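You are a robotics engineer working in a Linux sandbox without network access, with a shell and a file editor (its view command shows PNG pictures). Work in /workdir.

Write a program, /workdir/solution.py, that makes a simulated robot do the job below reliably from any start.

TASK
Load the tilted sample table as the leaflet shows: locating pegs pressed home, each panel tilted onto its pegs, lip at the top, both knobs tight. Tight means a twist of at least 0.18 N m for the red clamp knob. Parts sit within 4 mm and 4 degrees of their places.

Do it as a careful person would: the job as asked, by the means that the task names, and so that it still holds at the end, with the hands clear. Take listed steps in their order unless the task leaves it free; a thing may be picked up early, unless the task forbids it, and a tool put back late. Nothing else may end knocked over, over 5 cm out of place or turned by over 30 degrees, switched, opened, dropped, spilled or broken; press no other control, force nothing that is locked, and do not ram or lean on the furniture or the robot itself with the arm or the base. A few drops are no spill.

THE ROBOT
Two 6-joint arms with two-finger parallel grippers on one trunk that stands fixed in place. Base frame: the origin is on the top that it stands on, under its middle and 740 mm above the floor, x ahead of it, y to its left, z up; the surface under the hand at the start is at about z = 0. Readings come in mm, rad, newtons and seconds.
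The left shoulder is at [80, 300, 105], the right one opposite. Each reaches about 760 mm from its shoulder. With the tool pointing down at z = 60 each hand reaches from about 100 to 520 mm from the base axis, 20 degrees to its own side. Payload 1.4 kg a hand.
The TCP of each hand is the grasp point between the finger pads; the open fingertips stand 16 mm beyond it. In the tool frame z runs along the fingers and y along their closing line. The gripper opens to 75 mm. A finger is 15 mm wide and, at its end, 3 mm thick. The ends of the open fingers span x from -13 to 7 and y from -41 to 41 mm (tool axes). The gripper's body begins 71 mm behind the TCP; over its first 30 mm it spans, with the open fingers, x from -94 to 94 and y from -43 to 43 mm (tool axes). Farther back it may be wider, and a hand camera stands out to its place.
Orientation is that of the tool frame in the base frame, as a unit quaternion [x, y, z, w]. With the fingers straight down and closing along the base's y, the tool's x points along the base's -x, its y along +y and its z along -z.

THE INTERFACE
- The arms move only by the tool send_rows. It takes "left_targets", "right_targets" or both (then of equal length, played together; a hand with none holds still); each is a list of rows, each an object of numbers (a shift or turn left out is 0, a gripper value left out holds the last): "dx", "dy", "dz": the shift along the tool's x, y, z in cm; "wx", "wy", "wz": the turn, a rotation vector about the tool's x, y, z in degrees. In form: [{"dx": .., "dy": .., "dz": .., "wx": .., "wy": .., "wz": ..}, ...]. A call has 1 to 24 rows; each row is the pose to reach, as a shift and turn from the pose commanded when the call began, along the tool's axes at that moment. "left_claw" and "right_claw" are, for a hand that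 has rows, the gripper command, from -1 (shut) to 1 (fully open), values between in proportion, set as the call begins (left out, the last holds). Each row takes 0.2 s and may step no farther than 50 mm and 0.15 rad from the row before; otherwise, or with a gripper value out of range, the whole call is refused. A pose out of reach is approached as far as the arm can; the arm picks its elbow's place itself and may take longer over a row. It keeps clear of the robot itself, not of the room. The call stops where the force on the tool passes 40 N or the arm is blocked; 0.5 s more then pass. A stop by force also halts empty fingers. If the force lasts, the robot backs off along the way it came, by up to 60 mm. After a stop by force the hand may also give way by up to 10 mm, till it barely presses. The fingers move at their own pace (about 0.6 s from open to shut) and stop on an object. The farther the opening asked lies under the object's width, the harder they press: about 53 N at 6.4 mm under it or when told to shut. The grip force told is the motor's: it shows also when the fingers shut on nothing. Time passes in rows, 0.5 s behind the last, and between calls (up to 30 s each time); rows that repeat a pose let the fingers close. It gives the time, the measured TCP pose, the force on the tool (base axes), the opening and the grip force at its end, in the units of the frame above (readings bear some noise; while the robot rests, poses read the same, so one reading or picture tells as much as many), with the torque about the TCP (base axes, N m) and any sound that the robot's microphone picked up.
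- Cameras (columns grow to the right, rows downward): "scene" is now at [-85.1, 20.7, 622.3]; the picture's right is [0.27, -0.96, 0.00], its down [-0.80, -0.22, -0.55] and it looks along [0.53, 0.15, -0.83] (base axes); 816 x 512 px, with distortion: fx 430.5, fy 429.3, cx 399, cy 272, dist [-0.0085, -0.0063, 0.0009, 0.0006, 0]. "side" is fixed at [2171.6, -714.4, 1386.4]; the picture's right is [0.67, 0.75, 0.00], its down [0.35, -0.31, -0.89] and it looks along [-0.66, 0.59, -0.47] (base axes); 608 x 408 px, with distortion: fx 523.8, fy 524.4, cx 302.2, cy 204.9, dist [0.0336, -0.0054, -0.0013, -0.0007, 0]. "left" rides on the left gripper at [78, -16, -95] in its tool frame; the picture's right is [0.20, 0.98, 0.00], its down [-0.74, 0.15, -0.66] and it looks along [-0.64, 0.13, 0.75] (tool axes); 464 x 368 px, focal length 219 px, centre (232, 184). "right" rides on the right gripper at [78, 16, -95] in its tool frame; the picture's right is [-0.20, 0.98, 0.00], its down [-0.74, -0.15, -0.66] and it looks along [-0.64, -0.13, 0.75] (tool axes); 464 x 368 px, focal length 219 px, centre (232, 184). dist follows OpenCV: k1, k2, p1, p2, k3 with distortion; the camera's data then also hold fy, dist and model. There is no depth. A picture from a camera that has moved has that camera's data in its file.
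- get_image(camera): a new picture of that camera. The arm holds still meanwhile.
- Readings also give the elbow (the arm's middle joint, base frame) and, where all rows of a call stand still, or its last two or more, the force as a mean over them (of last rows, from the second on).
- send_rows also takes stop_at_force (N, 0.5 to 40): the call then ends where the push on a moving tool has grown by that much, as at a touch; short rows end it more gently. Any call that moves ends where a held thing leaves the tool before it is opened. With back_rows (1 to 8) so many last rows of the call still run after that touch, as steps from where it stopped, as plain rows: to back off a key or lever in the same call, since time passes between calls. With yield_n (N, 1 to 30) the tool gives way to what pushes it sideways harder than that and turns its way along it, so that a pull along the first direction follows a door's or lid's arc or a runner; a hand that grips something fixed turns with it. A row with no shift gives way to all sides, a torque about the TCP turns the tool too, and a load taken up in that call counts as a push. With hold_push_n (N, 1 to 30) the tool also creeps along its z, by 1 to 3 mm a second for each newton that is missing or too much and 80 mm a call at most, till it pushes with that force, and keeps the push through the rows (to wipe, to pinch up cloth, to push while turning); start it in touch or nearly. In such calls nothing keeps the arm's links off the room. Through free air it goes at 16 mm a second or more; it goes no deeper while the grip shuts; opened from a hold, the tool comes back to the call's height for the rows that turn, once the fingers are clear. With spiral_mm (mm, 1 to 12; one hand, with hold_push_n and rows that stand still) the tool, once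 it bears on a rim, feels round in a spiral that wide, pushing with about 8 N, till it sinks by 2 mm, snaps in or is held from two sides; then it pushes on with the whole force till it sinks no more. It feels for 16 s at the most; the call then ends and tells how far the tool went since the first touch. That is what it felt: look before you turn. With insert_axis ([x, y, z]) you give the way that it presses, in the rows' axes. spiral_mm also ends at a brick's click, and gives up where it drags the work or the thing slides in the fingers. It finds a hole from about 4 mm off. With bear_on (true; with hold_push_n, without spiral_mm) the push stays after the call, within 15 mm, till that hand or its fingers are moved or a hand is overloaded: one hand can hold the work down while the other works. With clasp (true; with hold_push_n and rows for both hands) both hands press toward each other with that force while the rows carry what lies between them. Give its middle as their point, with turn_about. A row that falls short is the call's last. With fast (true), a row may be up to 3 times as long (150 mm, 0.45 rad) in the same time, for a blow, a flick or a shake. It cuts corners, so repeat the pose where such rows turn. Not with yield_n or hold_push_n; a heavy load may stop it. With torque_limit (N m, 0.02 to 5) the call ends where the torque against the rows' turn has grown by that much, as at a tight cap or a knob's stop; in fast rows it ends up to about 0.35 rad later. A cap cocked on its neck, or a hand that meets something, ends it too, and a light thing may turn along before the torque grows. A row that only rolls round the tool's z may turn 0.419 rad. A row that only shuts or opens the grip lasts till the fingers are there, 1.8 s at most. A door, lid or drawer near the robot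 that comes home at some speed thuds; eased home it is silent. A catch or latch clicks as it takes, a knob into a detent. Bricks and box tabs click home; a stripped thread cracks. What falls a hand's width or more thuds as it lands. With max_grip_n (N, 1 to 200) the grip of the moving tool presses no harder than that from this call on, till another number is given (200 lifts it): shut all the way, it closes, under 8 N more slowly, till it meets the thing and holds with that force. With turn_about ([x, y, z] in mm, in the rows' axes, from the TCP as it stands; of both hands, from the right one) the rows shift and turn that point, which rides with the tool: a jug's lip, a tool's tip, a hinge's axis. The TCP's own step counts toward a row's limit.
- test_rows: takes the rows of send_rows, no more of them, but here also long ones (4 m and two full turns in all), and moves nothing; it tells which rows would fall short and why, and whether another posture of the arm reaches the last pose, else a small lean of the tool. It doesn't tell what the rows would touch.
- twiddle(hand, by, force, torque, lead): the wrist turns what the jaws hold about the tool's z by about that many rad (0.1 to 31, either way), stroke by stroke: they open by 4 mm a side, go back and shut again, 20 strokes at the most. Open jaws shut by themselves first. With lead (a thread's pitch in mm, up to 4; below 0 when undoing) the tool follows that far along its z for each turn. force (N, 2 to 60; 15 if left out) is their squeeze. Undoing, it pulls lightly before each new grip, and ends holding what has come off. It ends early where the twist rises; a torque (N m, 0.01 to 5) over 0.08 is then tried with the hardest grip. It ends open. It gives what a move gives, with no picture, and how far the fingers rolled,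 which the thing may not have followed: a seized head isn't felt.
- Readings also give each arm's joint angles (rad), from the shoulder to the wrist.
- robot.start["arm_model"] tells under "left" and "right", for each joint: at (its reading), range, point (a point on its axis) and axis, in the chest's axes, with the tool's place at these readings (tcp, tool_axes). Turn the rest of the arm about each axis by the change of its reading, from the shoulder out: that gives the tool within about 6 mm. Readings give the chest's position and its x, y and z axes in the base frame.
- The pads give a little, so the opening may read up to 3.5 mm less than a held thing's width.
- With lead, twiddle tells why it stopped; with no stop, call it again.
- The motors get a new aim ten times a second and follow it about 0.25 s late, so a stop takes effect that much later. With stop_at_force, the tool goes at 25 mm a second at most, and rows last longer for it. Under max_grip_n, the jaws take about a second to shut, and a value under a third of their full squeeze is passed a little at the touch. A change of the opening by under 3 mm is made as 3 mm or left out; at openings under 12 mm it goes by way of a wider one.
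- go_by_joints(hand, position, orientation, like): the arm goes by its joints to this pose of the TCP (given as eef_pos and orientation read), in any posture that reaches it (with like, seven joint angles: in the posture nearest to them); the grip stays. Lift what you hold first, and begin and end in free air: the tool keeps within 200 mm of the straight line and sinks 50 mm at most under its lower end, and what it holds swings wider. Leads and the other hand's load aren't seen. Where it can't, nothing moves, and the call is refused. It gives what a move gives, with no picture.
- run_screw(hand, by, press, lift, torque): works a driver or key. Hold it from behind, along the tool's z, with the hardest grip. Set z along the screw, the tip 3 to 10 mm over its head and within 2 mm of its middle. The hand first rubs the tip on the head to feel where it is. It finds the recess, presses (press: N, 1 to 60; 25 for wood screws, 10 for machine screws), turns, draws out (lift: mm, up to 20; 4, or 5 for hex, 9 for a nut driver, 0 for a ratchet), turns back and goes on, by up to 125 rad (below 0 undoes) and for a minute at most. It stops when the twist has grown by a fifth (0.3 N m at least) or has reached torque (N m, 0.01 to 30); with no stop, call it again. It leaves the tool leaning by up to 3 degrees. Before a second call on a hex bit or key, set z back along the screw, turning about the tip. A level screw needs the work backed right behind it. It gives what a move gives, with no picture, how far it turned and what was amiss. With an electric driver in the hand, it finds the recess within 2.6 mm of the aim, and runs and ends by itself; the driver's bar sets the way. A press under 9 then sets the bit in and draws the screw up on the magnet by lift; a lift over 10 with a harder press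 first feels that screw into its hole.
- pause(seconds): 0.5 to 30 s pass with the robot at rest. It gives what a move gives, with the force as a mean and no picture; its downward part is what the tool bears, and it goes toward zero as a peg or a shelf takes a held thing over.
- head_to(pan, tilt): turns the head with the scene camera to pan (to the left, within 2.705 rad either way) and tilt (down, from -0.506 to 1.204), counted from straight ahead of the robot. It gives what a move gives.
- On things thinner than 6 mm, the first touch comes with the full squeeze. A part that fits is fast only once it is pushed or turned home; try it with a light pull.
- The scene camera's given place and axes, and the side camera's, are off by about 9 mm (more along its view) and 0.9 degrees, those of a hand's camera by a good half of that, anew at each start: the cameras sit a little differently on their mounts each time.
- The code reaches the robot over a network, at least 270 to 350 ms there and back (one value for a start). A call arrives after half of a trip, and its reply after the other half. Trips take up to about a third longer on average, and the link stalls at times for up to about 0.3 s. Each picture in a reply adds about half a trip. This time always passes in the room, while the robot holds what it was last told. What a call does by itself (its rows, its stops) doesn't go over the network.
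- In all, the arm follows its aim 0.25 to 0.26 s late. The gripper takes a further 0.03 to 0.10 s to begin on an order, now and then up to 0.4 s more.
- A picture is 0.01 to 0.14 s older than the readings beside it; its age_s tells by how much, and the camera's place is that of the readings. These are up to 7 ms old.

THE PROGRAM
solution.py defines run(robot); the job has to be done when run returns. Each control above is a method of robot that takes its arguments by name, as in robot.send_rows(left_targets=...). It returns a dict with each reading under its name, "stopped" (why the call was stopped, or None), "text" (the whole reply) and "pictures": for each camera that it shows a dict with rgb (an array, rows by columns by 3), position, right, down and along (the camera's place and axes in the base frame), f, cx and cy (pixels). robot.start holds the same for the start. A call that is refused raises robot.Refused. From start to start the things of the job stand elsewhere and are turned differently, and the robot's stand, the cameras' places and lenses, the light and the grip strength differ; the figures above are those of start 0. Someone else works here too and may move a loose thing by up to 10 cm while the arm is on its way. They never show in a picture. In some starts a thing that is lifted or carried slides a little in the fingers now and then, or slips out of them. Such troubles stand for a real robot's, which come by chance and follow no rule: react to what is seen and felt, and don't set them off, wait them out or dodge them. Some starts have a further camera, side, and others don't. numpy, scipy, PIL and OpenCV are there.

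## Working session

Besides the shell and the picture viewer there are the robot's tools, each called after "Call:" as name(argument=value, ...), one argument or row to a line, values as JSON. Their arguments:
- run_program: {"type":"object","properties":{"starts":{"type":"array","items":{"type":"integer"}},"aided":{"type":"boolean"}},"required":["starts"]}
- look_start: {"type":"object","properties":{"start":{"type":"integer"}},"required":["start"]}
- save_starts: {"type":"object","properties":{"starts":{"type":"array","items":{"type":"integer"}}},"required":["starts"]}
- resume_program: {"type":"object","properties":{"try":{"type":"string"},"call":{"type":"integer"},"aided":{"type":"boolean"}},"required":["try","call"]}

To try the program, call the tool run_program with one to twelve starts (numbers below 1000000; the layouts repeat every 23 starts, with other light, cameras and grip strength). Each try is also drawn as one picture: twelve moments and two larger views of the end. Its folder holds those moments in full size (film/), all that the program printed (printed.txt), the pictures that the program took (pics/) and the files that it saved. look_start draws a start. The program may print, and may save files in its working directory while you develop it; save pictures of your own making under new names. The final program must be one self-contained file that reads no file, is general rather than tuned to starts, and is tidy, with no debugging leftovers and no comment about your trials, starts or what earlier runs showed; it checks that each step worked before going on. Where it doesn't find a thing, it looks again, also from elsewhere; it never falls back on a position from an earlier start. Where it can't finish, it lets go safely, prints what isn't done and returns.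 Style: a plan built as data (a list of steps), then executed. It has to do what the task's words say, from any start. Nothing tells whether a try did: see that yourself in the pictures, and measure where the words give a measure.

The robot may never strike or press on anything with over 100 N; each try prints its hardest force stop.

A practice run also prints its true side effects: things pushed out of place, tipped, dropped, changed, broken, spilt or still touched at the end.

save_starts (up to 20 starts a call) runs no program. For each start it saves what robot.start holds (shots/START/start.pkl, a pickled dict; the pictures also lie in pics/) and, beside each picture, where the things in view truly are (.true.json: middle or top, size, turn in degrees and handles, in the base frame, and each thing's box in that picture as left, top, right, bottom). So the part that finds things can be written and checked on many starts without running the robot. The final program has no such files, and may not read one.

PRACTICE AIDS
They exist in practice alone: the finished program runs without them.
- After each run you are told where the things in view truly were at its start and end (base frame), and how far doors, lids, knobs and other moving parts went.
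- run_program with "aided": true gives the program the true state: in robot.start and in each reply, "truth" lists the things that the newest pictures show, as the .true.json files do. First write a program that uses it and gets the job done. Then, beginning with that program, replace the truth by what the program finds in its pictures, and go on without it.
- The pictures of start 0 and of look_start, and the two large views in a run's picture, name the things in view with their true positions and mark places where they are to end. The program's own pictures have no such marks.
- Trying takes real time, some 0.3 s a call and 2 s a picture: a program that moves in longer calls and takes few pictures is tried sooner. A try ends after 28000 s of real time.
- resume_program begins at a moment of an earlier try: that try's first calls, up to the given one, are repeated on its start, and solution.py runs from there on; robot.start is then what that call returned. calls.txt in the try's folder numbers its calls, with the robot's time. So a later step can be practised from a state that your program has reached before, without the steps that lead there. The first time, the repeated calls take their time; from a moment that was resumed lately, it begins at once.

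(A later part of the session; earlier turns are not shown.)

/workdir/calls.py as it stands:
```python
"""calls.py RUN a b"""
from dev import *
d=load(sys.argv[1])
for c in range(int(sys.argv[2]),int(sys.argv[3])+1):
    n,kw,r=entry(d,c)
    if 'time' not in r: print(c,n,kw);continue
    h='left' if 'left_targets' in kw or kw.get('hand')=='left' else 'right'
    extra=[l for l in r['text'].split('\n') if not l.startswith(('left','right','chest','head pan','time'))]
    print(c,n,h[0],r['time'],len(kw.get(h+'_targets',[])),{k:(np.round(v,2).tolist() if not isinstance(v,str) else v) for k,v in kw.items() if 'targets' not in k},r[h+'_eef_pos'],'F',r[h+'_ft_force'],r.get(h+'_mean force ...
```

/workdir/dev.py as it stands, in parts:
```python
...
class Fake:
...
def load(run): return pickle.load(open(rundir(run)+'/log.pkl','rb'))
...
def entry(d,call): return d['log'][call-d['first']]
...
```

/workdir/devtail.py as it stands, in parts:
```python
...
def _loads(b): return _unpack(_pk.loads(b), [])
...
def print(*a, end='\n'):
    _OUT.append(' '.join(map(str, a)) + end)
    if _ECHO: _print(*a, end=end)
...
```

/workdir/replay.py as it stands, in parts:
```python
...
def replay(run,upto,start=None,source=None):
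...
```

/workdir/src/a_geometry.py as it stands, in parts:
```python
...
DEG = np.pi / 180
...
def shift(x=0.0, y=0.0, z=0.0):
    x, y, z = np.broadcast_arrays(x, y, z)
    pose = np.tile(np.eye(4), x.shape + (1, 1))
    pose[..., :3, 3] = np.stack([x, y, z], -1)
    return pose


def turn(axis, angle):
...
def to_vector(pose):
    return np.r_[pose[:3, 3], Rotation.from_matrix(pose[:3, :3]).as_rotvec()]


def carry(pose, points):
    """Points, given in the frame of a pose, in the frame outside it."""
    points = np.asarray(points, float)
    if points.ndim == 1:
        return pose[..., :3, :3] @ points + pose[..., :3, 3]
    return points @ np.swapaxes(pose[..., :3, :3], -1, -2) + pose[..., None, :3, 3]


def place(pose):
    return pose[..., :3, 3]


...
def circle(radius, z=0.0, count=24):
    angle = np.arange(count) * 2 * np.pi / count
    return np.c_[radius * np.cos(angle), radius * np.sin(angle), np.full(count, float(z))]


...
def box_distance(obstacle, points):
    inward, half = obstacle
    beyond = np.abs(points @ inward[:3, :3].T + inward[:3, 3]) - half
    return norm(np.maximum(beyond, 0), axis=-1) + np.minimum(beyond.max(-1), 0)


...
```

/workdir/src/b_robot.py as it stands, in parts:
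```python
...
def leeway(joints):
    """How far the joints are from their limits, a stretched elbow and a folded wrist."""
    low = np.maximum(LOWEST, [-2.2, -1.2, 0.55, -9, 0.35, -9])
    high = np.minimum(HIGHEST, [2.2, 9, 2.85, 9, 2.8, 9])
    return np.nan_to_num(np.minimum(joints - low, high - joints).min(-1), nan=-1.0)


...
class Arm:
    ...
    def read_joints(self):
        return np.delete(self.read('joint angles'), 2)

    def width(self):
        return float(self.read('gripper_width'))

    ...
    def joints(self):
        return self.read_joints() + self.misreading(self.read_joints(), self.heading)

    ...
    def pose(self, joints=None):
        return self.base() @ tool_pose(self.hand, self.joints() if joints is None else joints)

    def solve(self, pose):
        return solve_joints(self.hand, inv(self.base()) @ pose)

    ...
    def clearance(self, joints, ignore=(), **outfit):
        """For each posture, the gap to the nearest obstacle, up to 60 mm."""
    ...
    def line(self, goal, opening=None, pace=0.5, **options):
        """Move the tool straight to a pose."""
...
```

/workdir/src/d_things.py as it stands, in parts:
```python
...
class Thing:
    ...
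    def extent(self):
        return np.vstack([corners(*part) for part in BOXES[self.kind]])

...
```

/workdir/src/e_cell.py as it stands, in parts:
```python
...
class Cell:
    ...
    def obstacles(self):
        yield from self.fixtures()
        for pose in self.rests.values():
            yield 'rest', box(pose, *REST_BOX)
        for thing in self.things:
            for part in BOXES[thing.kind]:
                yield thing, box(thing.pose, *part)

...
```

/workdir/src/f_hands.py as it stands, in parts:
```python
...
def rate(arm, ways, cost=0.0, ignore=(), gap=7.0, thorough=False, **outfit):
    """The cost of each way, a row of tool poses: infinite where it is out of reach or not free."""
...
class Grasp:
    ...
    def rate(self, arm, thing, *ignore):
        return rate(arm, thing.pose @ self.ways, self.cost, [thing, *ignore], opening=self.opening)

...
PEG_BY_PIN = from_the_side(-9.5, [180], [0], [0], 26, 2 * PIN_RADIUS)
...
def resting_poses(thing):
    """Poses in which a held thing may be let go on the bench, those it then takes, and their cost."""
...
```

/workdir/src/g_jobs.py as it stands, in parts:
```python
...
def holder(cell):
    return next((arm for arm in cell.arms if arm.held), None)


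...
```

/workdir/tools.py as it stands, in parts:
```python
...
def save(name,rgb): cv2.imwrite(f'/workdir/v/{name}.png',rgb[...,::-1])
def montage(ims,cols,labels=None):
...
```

View /workdir/runs/041_start7/film.png

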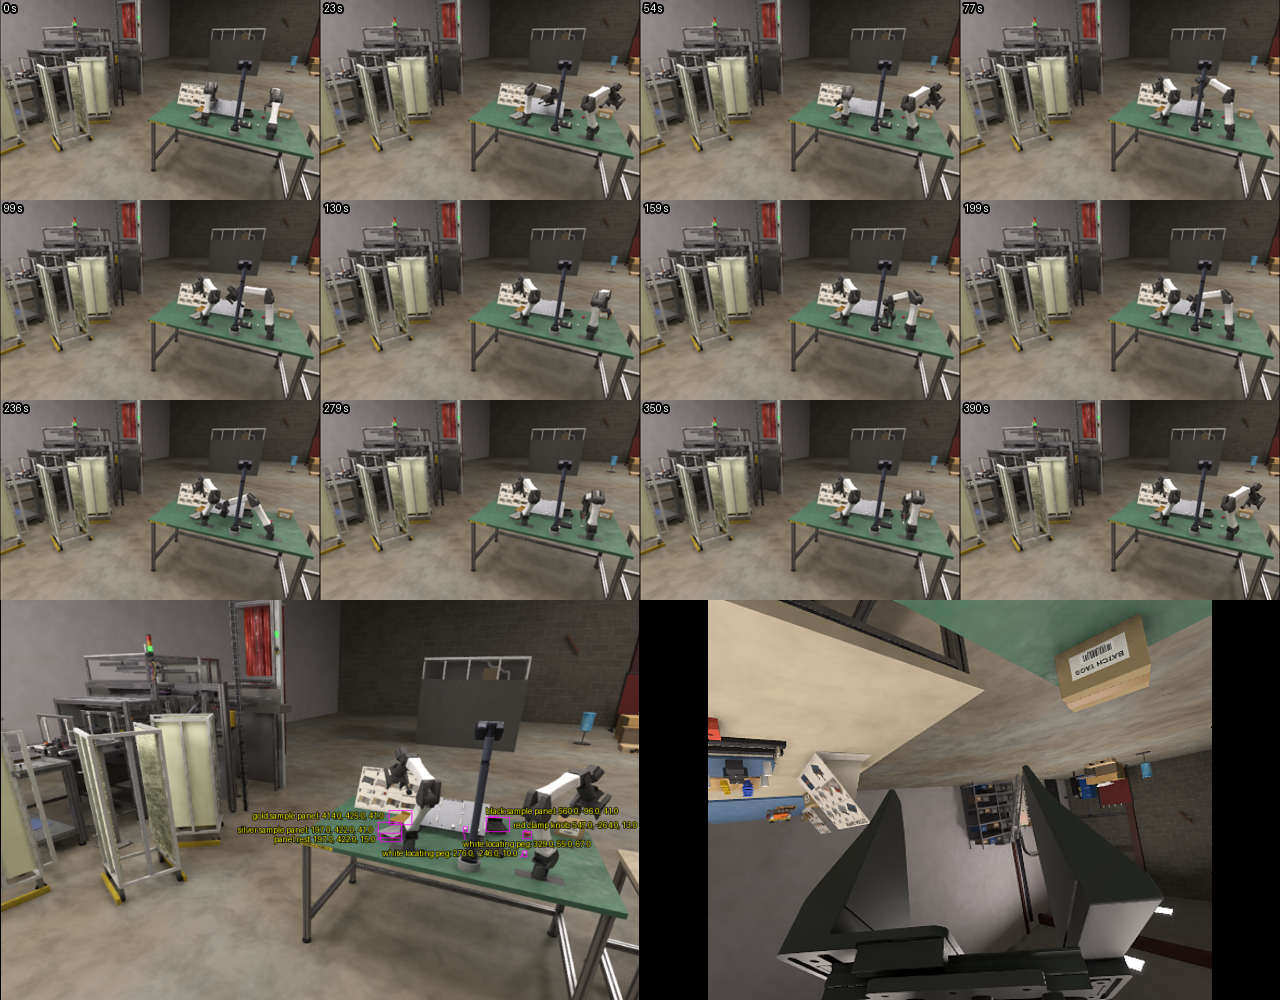

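```bash
cd /workdir && cat > maps.py <<'E'
from dev import *
import pickle
L=pickle.load(open('layouts.pkl','rb'))
print(L[0]); 
def draw(items,label):
    s=0.45;im=np.full((300,420,3),235,np.uint8)
    P=lambda p:(int((350-p[1])*s),int((620-p[0])*s))
    def poly(M,h,col): cv2.polylines(im,[np.array([P(p) for p in carry(M,[[-h[0],-h[1],0],[h[0],-h[1],0],[h[0],h[1],0],[-h[0],h[1],0]])])],True,col,1)
    for y in (300,-300): cv2.circle(im,P((60,y)),int(50*s),(0,0,0),1)
    poly(shift(-80,0),(90,75),(0,0,0))
    for n,c,yaw,tilt in items:
        M=shift(*c)@turn(Z,yaw*DEG)
        if 'block' in n: poly(M,(78,50),(0,0,0))
        elif 'panel' in n: poly(M,(55,75),(200,120,0))
        elif 'knob' in n: cv2.circle(im,P(c),9,(255,0,0),-1)
        elif 'peg' in n:
            cv2.circle(im,P(c),4,(0,0,255) if tilt>45 else (0,160,0),-1)
            if tilt>45: cv2.line(im,P(c),P(carry(M,[25,0,0])),(0,0,255),1)
        elif 'table' in n: poly(shift(c[0],c[1]),(70,196),(120,120,120))
    cv2.putText(im,label,(5,15),0,.5,(0,0,0));return im
E
python3 - <<'E'
import pickle
L=pickle.load(open('/workdir/layouts.pkl','rb'))
for k in sorted(L):
    print(k,[ (tuple(int(v) for v in c[:2]),int(y)) for n,c,y,t in L[k] if 'peg' in n and 'block' not in n and t>45],'B',[(tuple(int(v) for v in c[:2]),int(y)) for n,c,y,t in L[k] if 'block' in n],[tuple(int(v) for v in c[:2]) for n,c,y,t in L[k] if 'table' in n or 'knob' in n])
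E
ls shots | head -30; cat shots/7/pics/*scene*.true.json | head -c 1500
```

```text
0 [((220, 33), -3), ((277, -253), 42), ((277, 3), -16)] B [((265, -120), -90)] [(417, -219), (435, -332)]
1 [((172, -238), 126), ((241, -29), 76), ((296, 51), 31)] B [((327, -152), -98)] [(405, -318), (538, -287)]
2 [((114, -56), 158), ((209, -175), 91), ((294, 48), -20), ((312, -46), -161), ((439, -116), 97)] B [((315, -170), -90)] [(425, -274), (428, -207)]
3 [((138, -186), 138), ((163, -80), 14), ((217, -26), 98), ((314, -396), -49)] B [((265, -220), -90)] [(413, -219), (457, -348)]
4 [((171, -227), -54), ((199, 18), -46), ((203, -142), 56), ((305, 50), -32), ((405, -174), -93)] B [((299, -161), -90)] [(341, -320), (524, -305)]
5 [((78, -69), -8), ((258, 64), -144), ((266, -13), -125), ((406, -315), 162)] B [((315, -170), -90)] [(275, -368), (423, -381)]
6 [((109, -140), 175), ((200, -51), 174), ((258, -326), -21), ((356, -206), -101)] B [((265, -220), -90)] [(317, -409), (562, -372)]
7 [((282, -205), -5), ((295, -135), -31)] B [((233, -71), -90)] [(465, -337), (547, -264)]
8 [((136, -178), 123), ((188, -28), -119), ((200, -215), 90), ((372, -320), 0), ((378, -272), -27), ((391, -164), -97)] B [((315, -220), -90)] [(444, -341), (540, -397)]
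9 [((137, -150), -109), ((234, -99), 110), ((386, -215), -118), ((475, -346), 83)] B [((315, -270), -90)] [(544, -307), (574, -433)]
10 [((120, -149), 174), ((175, -114), 76), ((228, -125), 12), ((251, 44), 93)] B [((319, -177), -88)] [(422, -306), (448, -151)]
11 [] B [((265, -220), -90)] [(303, -374), (528, -396)]
12 [((254, -101), 62), ((305, -61), 173), ((369, -246), 48)] B [((221, -200), -79)] [(435, -377), (703, -395)]
13 [((173, -86), 89), ((250, 2), 128), ((273, -64), -43)] B [((306, -177), -86)] [(331, -325), (513, -226)]
14 [((285, -244), 61), ((294, -114), -20), ((337, -205), 81)] B [((160, -124), -68)] [(540, -303), (612, -287)]
15 [((107, -50), -33), ((179, -87), -105), ((271, 24), -7), ((440, -186), -78)] B [((315, -170), -90)] [(446, -385), (554, -354)]
16 [((298, -257), 53), ((456, -205), 153)] B [((186, -96), -126)] [(354, -387), (529, -306)]
17 [((164, -44), 98), ((211, -149), -36), ((218, -49), -84), ((395, -216), -37)] B [((315, -170), -90)] [(484, -279), (592, -382)]
18 [((376, -279), 155)] B [((237, -226), -124)] [(349, -421), (536, -416)]
19 [((129, -168), -70), ((175, -234), -39), ((332, 20), -83), ((409, -202), -101)] B [((303, -222), -91)] [(334, -367), (508, -317)]
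20 [((321, -38), -103), ((420, -238), 56), ((442, -160), 118)] B [((180, -94), -118)] [(351, -312), (402, -403)]
21 [((100, -32), 113), ((203, -230), -178), ((222, -172), 38), ((323, -7), 165)] B [((326, -154), -90)] [(370, -284), (511, -264)]
22 [((154, -394), 18), ((181, -125), 5)] B [((248, -340), -89)] [(358, -498), (427, -456)]
0
1
10
11
12
13
14
15
16
17
18
19
2
20
21
22
23
24
25
26
27
28
29
3
30
31
32
33
34
35
{"time_s": 0.0, "things": [{"name": "silver sample panel", "centre": [197.0, 422.0, 41.0], "size": [110.0, 150.0, 22.0], "yaw": -113.0, "tilt": 0, "foot_top_z": [30.0, 52.0], "box": [482, 284, 516, 304]}, {"name": "gold sample panel", "centre": [414.0, 425.0, 41.0], "size": [110.0, 150.0, 22.0], "yaw": -108.0, "tilt": 0, "foot_top_z": [30.0, 52.0], "box": [496, 269, 521, 287]}, {"name": "black sample panel", "centre": [560.0, -96.0, 41.0], "size": [110.0, 150.0, 22.0], "yaw": -74.0, "tilt": 0, "foot_top_z": [30.0, 52.0], "box": [620, 278, 650, 296]}, {"name": "white locating peg", "centre": [260.0, -20.0, 25.0], "size": [20.0, 20.0, 38.0], "yaw": -90.0, "tilt": 0, "foot_top_z": [6.0, 44.0], "box": [607, 307, 613, 314]}, {"name": "white locating peg", "centre": [282.0, -205.0, 10.0], "size": [20.0, 20.0, 38.0], "yaw": -5.0, "tilt": 90, "foot_top_z": [0.0, 20.0], "box": [656, 318, 661, 324]}, {"name": "white locating peg", "centre": [260.0, -72.0, 25.0], "size": [20.0, 20.0, 38.0], "yaw": -90.0, "tilt": 0, "foot_top_z": [6.0, 44.0], "box": [620, 309, 626, 316]}, {"name": "white locating peg", "centre": [206.0, -123.0, 25.0], "size": [20.0, 20.0, 38.0], "yaw": -90.0, "tilt": 0, "foot_top_z": [6.0, 44.0], "box": [633, 316, 639, 324]}, {"name": "white locating peg", "centre": [295.0, -135.0, 10.0], "size": [20.0, 20.0, 38.0], "yaw": -31.0, "tilt": 90, "foot_top_z":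 [-3.0, 23.0]}, {"name": "red clamp knob", "centre": [465.0, -337.0, 13.0], "size": [40.0, 40.0, 26.0], "yaw": -37.0, 
```

```bash
cd /workdir && export OMP_NUM_THREADS=1 && python3 calls.py 41_7 117 140 | cut -c1-200 && cat > t1.py <<'E'
from dev import *
import dev,time
from replay import replay
ns,c,fr=replay('41_7',int(sys.argv[1]))
print(list(fr))
c=dev._loads(ns['_freeze'](c));c.robot=Fake(None)
arm=holder(c);print(arm.hand,to_vector(arm.held.pose))
cell=c;thing=arm.held;taker=c.right;grasp=PEG_BY_PIN
poses, after, cost = resting_poses(thing)
outline = carry(after, thing.extent())
room = np.min([box_distance(obstacle, outline).min(-1) for _, obstacle in cell.obstacles()], 0)
cost = np.where(room > 25, cost + 20 / np.clip(room, 25, 70) + norm(place(poses) - place(arm.pose()), axis=-1) / 400, np.inf)
print(len(cost),np.isfinite(cost).sum())
ways = shift(z=[45, 12, 0.5]) @ (poses @ inv(thing.pose))[:, None]
for taker in c.arms:
    handy = grasp.ways
    ease = np.max([leeway(taker.solve(after[:, None] @ way)).min(-1) for way in handy], 0)
    c2 = np.where(ease > 0.15, cost + 0.1 / np.maximum(ease, 0.15), np.inf);print(taker.hand,np.isfinite(c2).sum())
    t=time.time();c3 = rate(arm, ways, c2, gap=5, thorough=True, opening=arm.width() + 14);print(np.isfinite(c3).sum(),time.time()-t)
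    c4 = np.min([rate(taker, after[:, None] @ way, c3, [arm], 8, opening=grasp.opening + 16) for way in handy], 0);print(np.isfinite(c4).sum())
    k=np.argsort(c3)[:5];j=taker.solve(after[k][:,None]@handy[0]);print(place(after[k]),[taker.clearance(q,[arm],snug=8,opening=42) for q in j])
E
python3 t1.py 128
```

```text
117 send_rows r 249.6 5 {} [279.3, 130.2, 118.7] F [0.9, -0.3, -3.0]  w 44.5 []
118 send_rows r 253.9 15 {'right_claw': 1.0} [346.1, -134.7, 169.5] F [2.5, 4.1, 2.4]  w 74.5 []
119 send_rows r 257.8 15 {'right_claw': 1.0} [289.1, -206.3, 75.3] F [3.1, 2.0, -1.1]  w 74.5 []
120 get_image {'camera': 'right'}
121 send_rows r 261.0 4 {'right_claw': -0.15} [289.1, -204.7, 41.6] F [0.4, -0.8, 2.2]  w 31.5 []
122 send_rows r 262.7 4 {} [289.5, -205.3, 21.4] F [0.4, 0.0, 1.8]  w 31.5 []
123 send_rows r 264.4 3 {'max_grip_n': 200, 'right_claw': -1.0} [289.5, -205.4, 21.2] F [-0.6, 0.2, 2.0] [0.58, 0.59, 2.49] w 18.6 []
124 send_rows r 266.1 4 {} [289.5, -207.3, 54.8] F [0.1, 0.5, -3.6]  w 18.6 []
125 send_rows r 271.7 4 {} [283.6, -249.7, 67.4] F [0.0, 1.2, -1.0]  w 18.6 []
126 send_rows r 273.4 4 {} [284.9, -245.1, 32.9] F [-1.1, -2.0, 1.2]  w 18.6 []
127 send_rows r 275.1 4 {} [284.0, -246.8, 21.4] F [5.2, 1.2, 4.5]  w 18.6 []
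128 send_rows r 276.8 3 {'max_grip_n': 200, 'right_claw': -0.08} [283.8, -246.9, 21.3] F [1.0, 0.2, 1.3] [0.13, 0.08, 1.71] w 34.6 []
129 send_rows r 278.6 5 {} [283.7, -247.3, 71.2] F [-0.8, -0.8, -3.6]  w 34.6 []
130 send_rows r 280.5 3 {'max_grip_n': 200, 'right_claw': 1.0} [284.1, -247.6, 72.2] F [1.6, 0.4, -2.7] [1.08, 0.19, -1.67] w 74.5 []
131 get_image {'camera': 'right'}
132 send_rows r 283.8 3 {'right_claw': 1.0} [284.5, -241.8, 74.9] F [-7.0, -2.8, -3.5]  w 74.5 []
133 get_image {'camera': 'right'}
134 send_rows r 287.1 4 {'right_claw': -0.15} [284.9, -246.1, 41.1] F [1.6, 1.2, 2.7]  w 31.9 []
135 send_rows r 288.7 4 {} [284.1, -243.5, 20.8] F [-0.7, -0.8, 1.6]  w 31.9 []
136 send_rows r 290.4 3 {'max_grip_n': 200, 'right_claw': -1.0} [283.7, -243.8, 19.8] F [-0.9, -0.9, 3.5] [-0.79, -0.45, 2.7] w 18.6 []
137 send_rows r 292.1 4 {} [282.9, -244.9, 55.1] F [-0.2, -0.2, -2.5]  w 18.6 []
138 send_rows r 297.4 3 {} [284.5, -247.4, 64.3] F [-2.6, 1.3, -4.2]  w 18.6 []
139 send_rows r 299.1 4 {} [285.2, -247.0, 32.7] F [-0.2, -1.5, 1.4]  w 18.6 []
140 send_rows r 300.8 4 {} [283.8, -246.9, 21.5] F [1.0, -0.5, 2.1]  w 18.6 []
['replay', 'experiment', 'carry_out', 'free_hands', '<lambda>', 'put_down', 'let_go', 'line', 'follow', 'send', 'call', 'g']Traceback (most recent call last):
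  File "/workdir/t1.py", line 7, in <module>
    arm=holder(c);print(arm.hand,to_vector(arm.held.pose))
                        ^^^^^^^^
AttributeError: 'NoneType' object has no attribute 'hand'
```

```bash
cd /workdir && export OMP_NUM_THREADS=1 && python3 t1.py 124
```

```text
['replay', 'experiment', 'carry_out', 'free_hands', '<lambda>', 'put_down', 'go', 'follow', 'send', 'call', 'g']
right [11.73  0.    9.63  0.   -1.57  0.  ]
24000 12350
left 3750
413 0.3902719020843506
101
[[130.  70.  10.]
 [165.  70.  10.]
 [130.  70.  10.]
 [130.  70.  10.]
 [130.  70.  10.]] [array([21.5 , 21.5 , 10.75, 21.5 ]), array([49.86, 30.75, 10.75, 45.75]), array([9.29, 9.29, 9.29, 9.29]), array([15.5 , 15.5 , 10.75, 15.5 ]), array([27.69, 27.69, 10.74, 27.69])]
right 5270
770 0.5595278739929199
0
[[ 305. -245.   10.]
 [ 305. -245.   10.]
 [ 305. -245.   10.]
 [ 270. -245.   10.]
 [ 270. -245.   10.]] [array([50.07, 26.29,  6.29, 41.29]), array([50.09, 26.29,  6.29, 41.29]), array([50.07, 26.29,  6.29, 41.29]), array([50.06, 26.29,  6.29, 41.29]), array([50.09, 26.29,  6.29, 41.29])]
```

```bash
cd /workdir && export OMP_NUM_THREADS=1 && grep -n -A12 "peg 3 home call" runs/041_start1/out.txt | cut -c1-300; grep "^\[" runs/041_start1/out.txt | cut -c1-500; grep -n -B1 -A3 "peg 4 home call" runs/041_start1/out.txt | cut -c1-1200
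```

```text
13:--- press peg 3 home call 183 t 336.3 real 493
14-Setback in "press peg 3 home": the fingers were held up on their way in.
15-Setback in "press peg 3 home": the peg does not keep still.
16-Setback in "press peg 3 home": the fingers were held up on their way in.
17-Setback in "press peg 3 home": the peg does not keep still.
18-Setback in "press peg 3 home": the fingers were held up on their way in.
19-NOT DONE press peg 3 home
20-setbacks: ['"press peg 3 home": the fingers were held up on their way in.', '"press peg 3 home": the peg does not keep still.', '"press peg 3 home": the fingers were held up on their way in.', '"press peg 3 home": the peg does not keep still.', '"press peg 3 home": the fingers were held up on the
[389.12 152.45  -0.  ] 626.0 [('peg', [308.0, 57.0, 10.0]), ('peg', [250.0, -19.0, 10.0]), ('gol', [471.0, 473.0, 30.0]), ('sil', [268.0, 374.0, 33.0]), ('blo', [334.0, -150.0, 18.0]), ('peg', [175.0, -231.0, 10.0]), ('peg', [352.0, -204.0, 32.0]), ('peg', [306.0, -146.0, 32.0]), ('kno', [545.0, -284.0, 18.0]), ('peg', [361.0, -153.0, 32.0]), ('kno', [411.0, -314.0, 17.0]), ('bla', [548.0, -134.0, 30.0])]
10-held 13 0.81 [ 1.1  0.3 -0.6 -0.  -0.2 -0. ] table 97 0.84 [-1.   0.2  0.3] 0: -0.7 1.0 11.8 > 11.4; 1: -1.6 0.6 12.2 > 10.9; 2: -1.2 1.5 11.9 > 11.4; 3: 1.1 -0.6 9.4 > 6.2; 18 [ 1.1 -2.4 -3.6] snap right [ 3.  -1.5 -3.1]
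11:--- press peg 4 home call 112 t 216.9 real 350
12-held 15 0.88 [ 0.7  0.3 -0.9 -0.  -0.3 -0. ] table 108 0.76 [-0.6  0.5 -0.4] 0: -0.9 1.6 12.1 > 11.4; 1: -2.3 -0.6 12.0 > 11.3; 2: -0.1 1.0 12.3 > 10.9; 3: -4.3 -5.2 11.9 > 9.9; 4: 1.7 0.8 11.6 > 10.6; 5: -1.7 0.2 11.3 > 11.3; 6: 0.7 0.8 11.8 > 11.1; 7: 1.9 3.9 12.3 > 10.3; 8: -3.1 -7.7 11.7 > 11.6; 9: 4.1 0.3 11.8 > 10.7; 10: 4.1 4.8 12.0 > 11.5; 11: -3.0 1.9 12.3 > 11.2; 12: -3.1 -0.4 12.2 > 10.6; 13: -1.8 1.0 11.9 > 10.8; 14: -0.3 -2.1 12.0 > 11.2; 15: 2.3 1.2 12.1 > 11.4; held 15 0.88 [ 0.2  0.2 -0.3 -0.  -0.1 -0. ] table 106 0.79 [-0.4  0.8 -0.1] 0: -0.9 0.6 11.3 > 10.2; 1: 0.0 -1.2 9.5 > 6.5; 18 [ 1.7 -2.2 -0.8]  25 [ 2.2 -2.1 -6. ] snap right [ 2.4 -1.8 -4. ]
13---- press peg 3 home call 183 t 336.3 real 493
14-Setback in "press peg 3 home": the fingers were held up on their way in.
```

```bash
cd /workdir && export OMP_NUM_THREADS=1 && python3 calls.py 41_1 183 215 | cut -c1-200; python3 - <<'E'
from dev import *
d=load('41_1');vs=[v for v in d['views'] if v['call']>183][:8]
save('a',montage([entry(d,v['call'])[2]['pictures'][v['hand']]['rgb'] for v in vs],4,[f"{v['call']}{v['hand'][0]}" for v in vs]))
E
```

```text
183 send_rows r 336.3 5 {} [336.2, 113.5, 107.3] F [1.2, -0.8, -2.4]  w 44.4 []
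184 send_rows r 340.8 17 {'right_claw': 1.0} [176.1, -251.7, 75.6] F [3.2, 3.1, 3.1]  w 75.1 []
185 get_image {'camera': 'right'}
186 send_rows r 343.8 4 {'right_claw': -0.31} [173.9, -251.9, 73.3] F [-0.2, -1.0, 1.1]  w 25.5 []
187 send_rows r 345.0 2 {} [172.5, -252.2, 72.0] F [0.4, 0.4, 2.4]  w 25.5 []
188 send_rows r 346.2 2 {} [172.4, -251.8, 71.9] F [-0.2, -1.1, 1.5]  w 25.5 []
189 send_rows r 347.6 2 {} [172.4, -251.9, 71.9] F [0.5, -0.4, 0.5]  w 25.5 []
190 send_rows r 349.8 7 {} [171.9, -251.8, 49.9] F [2.6, -2.1, 2.3]  w 25.5 []
191 send_rows r 351.0 2 {} [170.4, -251.5, 48.9] F [2.4, 0.0, 1.4]  w 25.5 []
192 send_rows r 352.3 2 {} [170.3, -252.0, 48.5] F [1.5, -1.2, 1.4]  w 25.5 []
193 send_rows r 353.6 2 {} [170.1, -252.2, 48.5] F [1.3, -0.7, 1.2]  w 25.5 []
194 send_rows r 355.1 4 {} [173.7, -253.3, 105.0] F [-1.0, -0.5, -2.9]  w 25.5 []
195 send_rows r 356.8 3 {'max_grip_n': 200, 'right_claw': 0.17} [173.8, -253.6, 105.1] F [-0.7, -0.4, -2.8] [-1.05, -0.18, -2.67] w 43.7 []
196 send_rows r 358.8 6 {'right_claw': 1.0} [173.6, -249.3, 106.0] F [0.0, -0.1, 1.5]  w 74.7 []
197 get_image {'camera': 'right'}
198 send_rows r 362.4 6 {'right_claw': 1.0} [173.3, -250.1, 103.9] F [1.8, 0.4, 2.6]  w 74.7 []
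199 get_image {'camera': 'right'}
200 send_rows r 365.8 5 {'right_claw': 1.0} [172.7, -253.8, 102.2] F [0.2, 0.5, 3.1]  w 74.7 []
201 get_image {'camera': 'right'}
202 send_rows r 368.4 6 {} [167.2, -257.2, 132.1] F [-1.9, 0.9, -2.7]  w 74.7 []
203 send_rows r 370.5 6 {'right_claw': 1.0} [174.6, -251.2, 69.5] F [0.8, -0.4, 0.6]  w 74.7 []
204 get_image {'camera': 'right'}
205 send_rows r 373.5 4 {'right_claw': -0.31} [174.4, -251.4, 68.7] F [2.3, 0.9, 1.4]  w 25.5 []
206 send_rows r 374.7 2 {} [172.9, -250.5, 69.0] F [-0.4, -1.3, 1.4]  w 25.5 []
207 send_rows r 375.9 2 {} [172.1, -249.8, 68.9] F [1.6, -3.0, 0.9]  w 25.5 []
208 send_rows r 377.2 2 {} [172.2, -249.3, 68.9] F [0.4, -2.1, 0.9]  w 25.5 []
209 send_rows r 379.4 7 {} [172.8, -249.2, 47.9] F [0.1, 0.0, 2.6]  w 25.5 []
210 send_rows r 380.6 2 {} [169.6, -249.8, 45.0] F [0.4, 0.6, 1.5]  w 25.5 []
211 send_rows r 381.8 2 {} [169.6, -249.8, 45.0] F [0.4, 0.5, 0.1]  w 25.5 []
212 send_rows r 383.0 2 {} [169.5, -249.8, 44.9] F [0.1, -0.4, 1.5] [0.55, 0.57, 1.43] w 25.5 []
213 send_rows r 384.7 4 {} [174.2, -249.8, 100.7] F [-1.0, -2.2, -1.9]  w 25.5 []
214 send_rows r 386.3 3 {'max_grip_n': 200, 'right_claw': 0.17} [174.4, -249.7, 100.9] F [-0.4, -1.1, -1.4] [-0.47, -1.1, -2.63] w 43.7 []
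215 send_rows r 388.9 9 {'right_claw': 1.0} [173.8, -252.4, 98.9] F [1.8, 1.4, 2.6]  w 74.7 []
```

View /workdir/v/a.png

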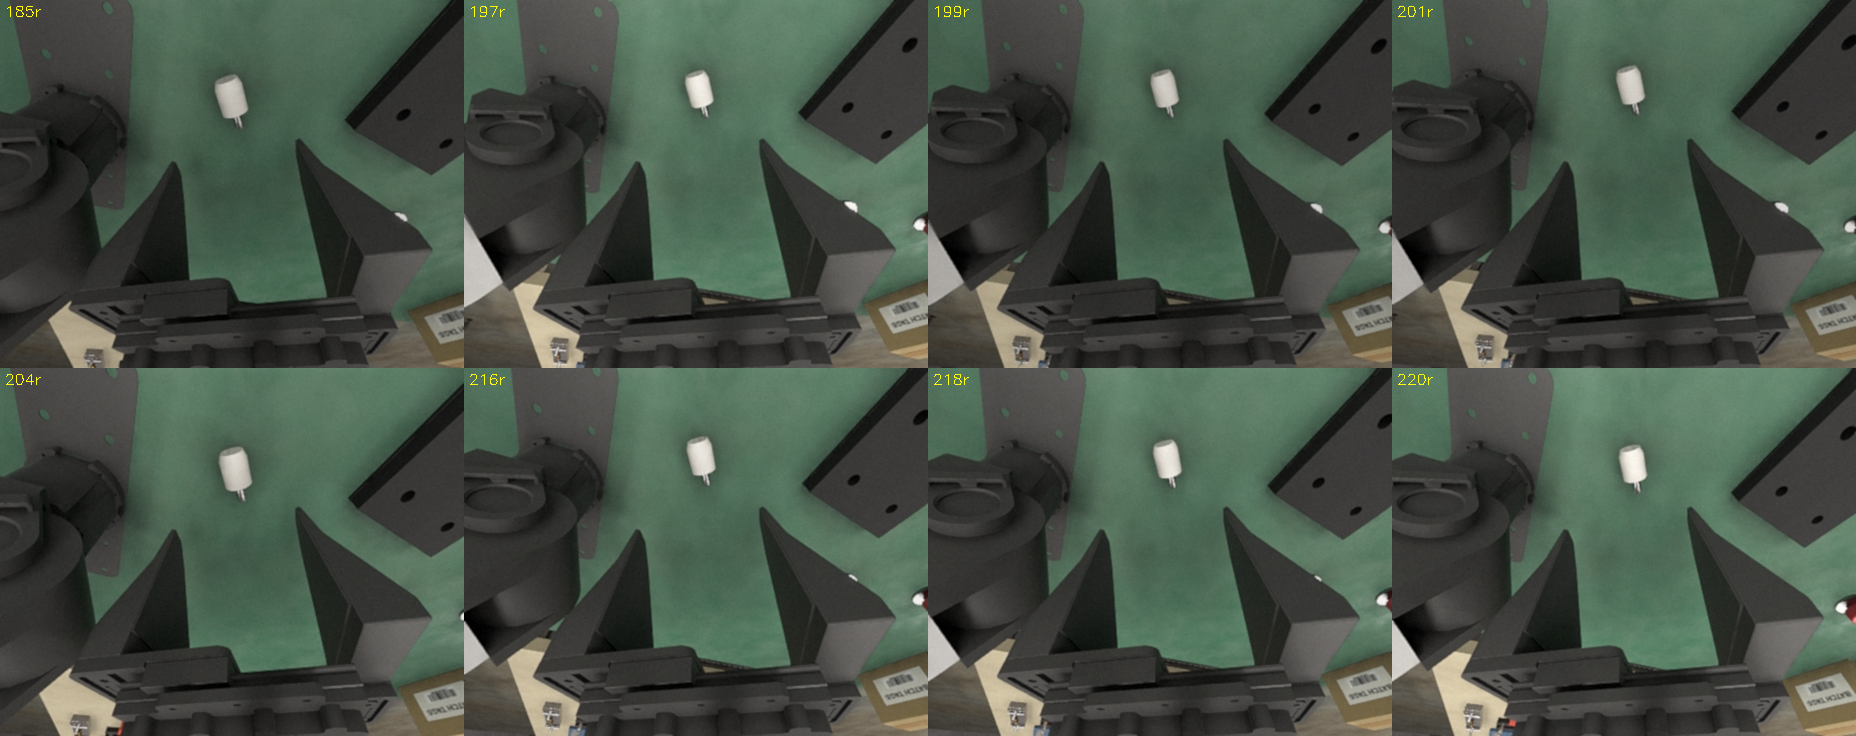

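```bash
cd /workdir && export OMP_NUM_THREADS=1 && cat > t2.py <<'E'
from dev import *
import dev
from replay import replay
for run,calls in (('41_1',(184,186,190,193,196,198,209)),):
  d=load(run)
  for k in calls:
    ns,c,fr=replay(run,k)
    print(k,'read',c.right.read_joints().round(3),'aim',c.right.aim.round(3),'clear',c.right.clearance(c.right.joints()),c.right.clearance(c.right.aim))
  print(entry(d,190)[2]['text'])
E
python3 t2.py; grep -n "home call" runs/041_start22/out.txt; grep -n "knob call" runs/041_start11/out.txt
```

```text
184 read [ 0.07 -0.48  2.39  1.27  1.56  1.07] aim [ 0.07 -0.48  2.4   1.27  1.56  1.09] clear [3.54] [-5.63]
186 read [ 0.07 -0.49  2.4   1.26  1.56  1.07] aim [ 0.11 -0.42  2.5   1.1   1.58  1.03] clear [16.11] [0.6]
190 read [ 0.08 -0.47  2.49  1.17  1.57  1.07] aim [ 0.11 -0.39  2.57  1.01  1.58  1.04] clear [10.98] [-1.3]
193 read [ 0.08 -0.47  2.49  1.17  1.57  1.07] aim [ 0.12 -0.39  2.58  1.01  1.59  1.05] clear [9.79] [-3.83]
196 read [ 0.08 -0.48  2.27  1.4   1.55  1.07] aim [ 0.11 -0.45  2.38  1.26  1.56  1.05] clear [10.11] [2.13]
198 read [ 0.08 -0.47  2.28  1.4   1.56  1.06] aim [ 0.09 -0.44  2.38  1.25  1.56  1.03] clear [9.21] [2.27]
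209 read [ 0.1  -0.46  2.49  1.16  1.57  1.06] aim [ 0.11 -0.38  2.57  1.01  1.57  1.03] clear [9.65] [-2.43]
time: 349.8
left_eef_pos: [236.7, 445.5, 276.0]
left_orientation: [-0.337, 0.854, 0.128, 0.374]
left_ft_force: [-0.2, 1.1, 0.4]
left_moment: [-0.04, -0.04, 0.0]
left_gripper_width: 75.1
left_finger_force: 0.1
left_joint angles: [-0.693, -0.567, 0.0, 1.765, 1.131, 1.58, 0.054]
left_elbow: [-34.1, 222.0, 328.0]
right_eef_pos: [171.9, -251.8, 49.9]
right_orientation: [0.476, 0.879, -0.011, -0.021]
right_ft_force: [2.6, -2.1, 2.3]
right_moment: [0.03, 0.04, 0.01]
right_gripper_width: 25.5
right_finger_force: 0.0
right_joint angles: [0.077, -0.468, 0.0, 2.487, 1.169, 1.566, 1.07]
right_elbow: [-39.0, -307.9, 341.1]
right joints allow a turn about the tool's z of: [0.698, -1.047]
chest position: [0.0, 0.0, 105.0]
chest axes: [[1.0, 0.0, 0.0], [0.0, 1.0, 0.0], [0.0, 0.0, 1.0]]
6:--- press peg 6 home call 94 t 224.8 real 338
9:--- press peg 5 home call 118 t 272.8 real 392
11:--- press peg 4 home call 146 t 322.8 real 449
13:--- press peg 3 home call 169 t 366.2 real 497
16:--- press peg 2 home call 203 t 442.7 real 587
43:--- start the left knob call 403 t 820.7 real 1051
48:held 19 0.86 [-0.2 -0.1 -0.1  0.  -0.1 -0. ] table 41 0.69 [0.4 0.8 0.5] 0: 7.0 -4.6 0.8 > -0.3; rise 12.5; 1: -0.4 -2.0 0.3 > -0.3; rise 13.0; 2: -0.7 0.4 -1.1 > -1.4; rise 2.0; --- tighten the left knob call 484 t 966.3 real 1197
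50:--- start the right knob call 562 t 1163.1 real 1398
54:held 18 0.9 [ 0.4  0.5 -0.3 -0.  -0.  -0. ] table 93 0.86 [-0.  -0.4 -0.1] 0: -2.2 0.2 0.2 > 0.4; rise 2.5; --- tighten the right knob call 597 t 1239.3 real 1489
```

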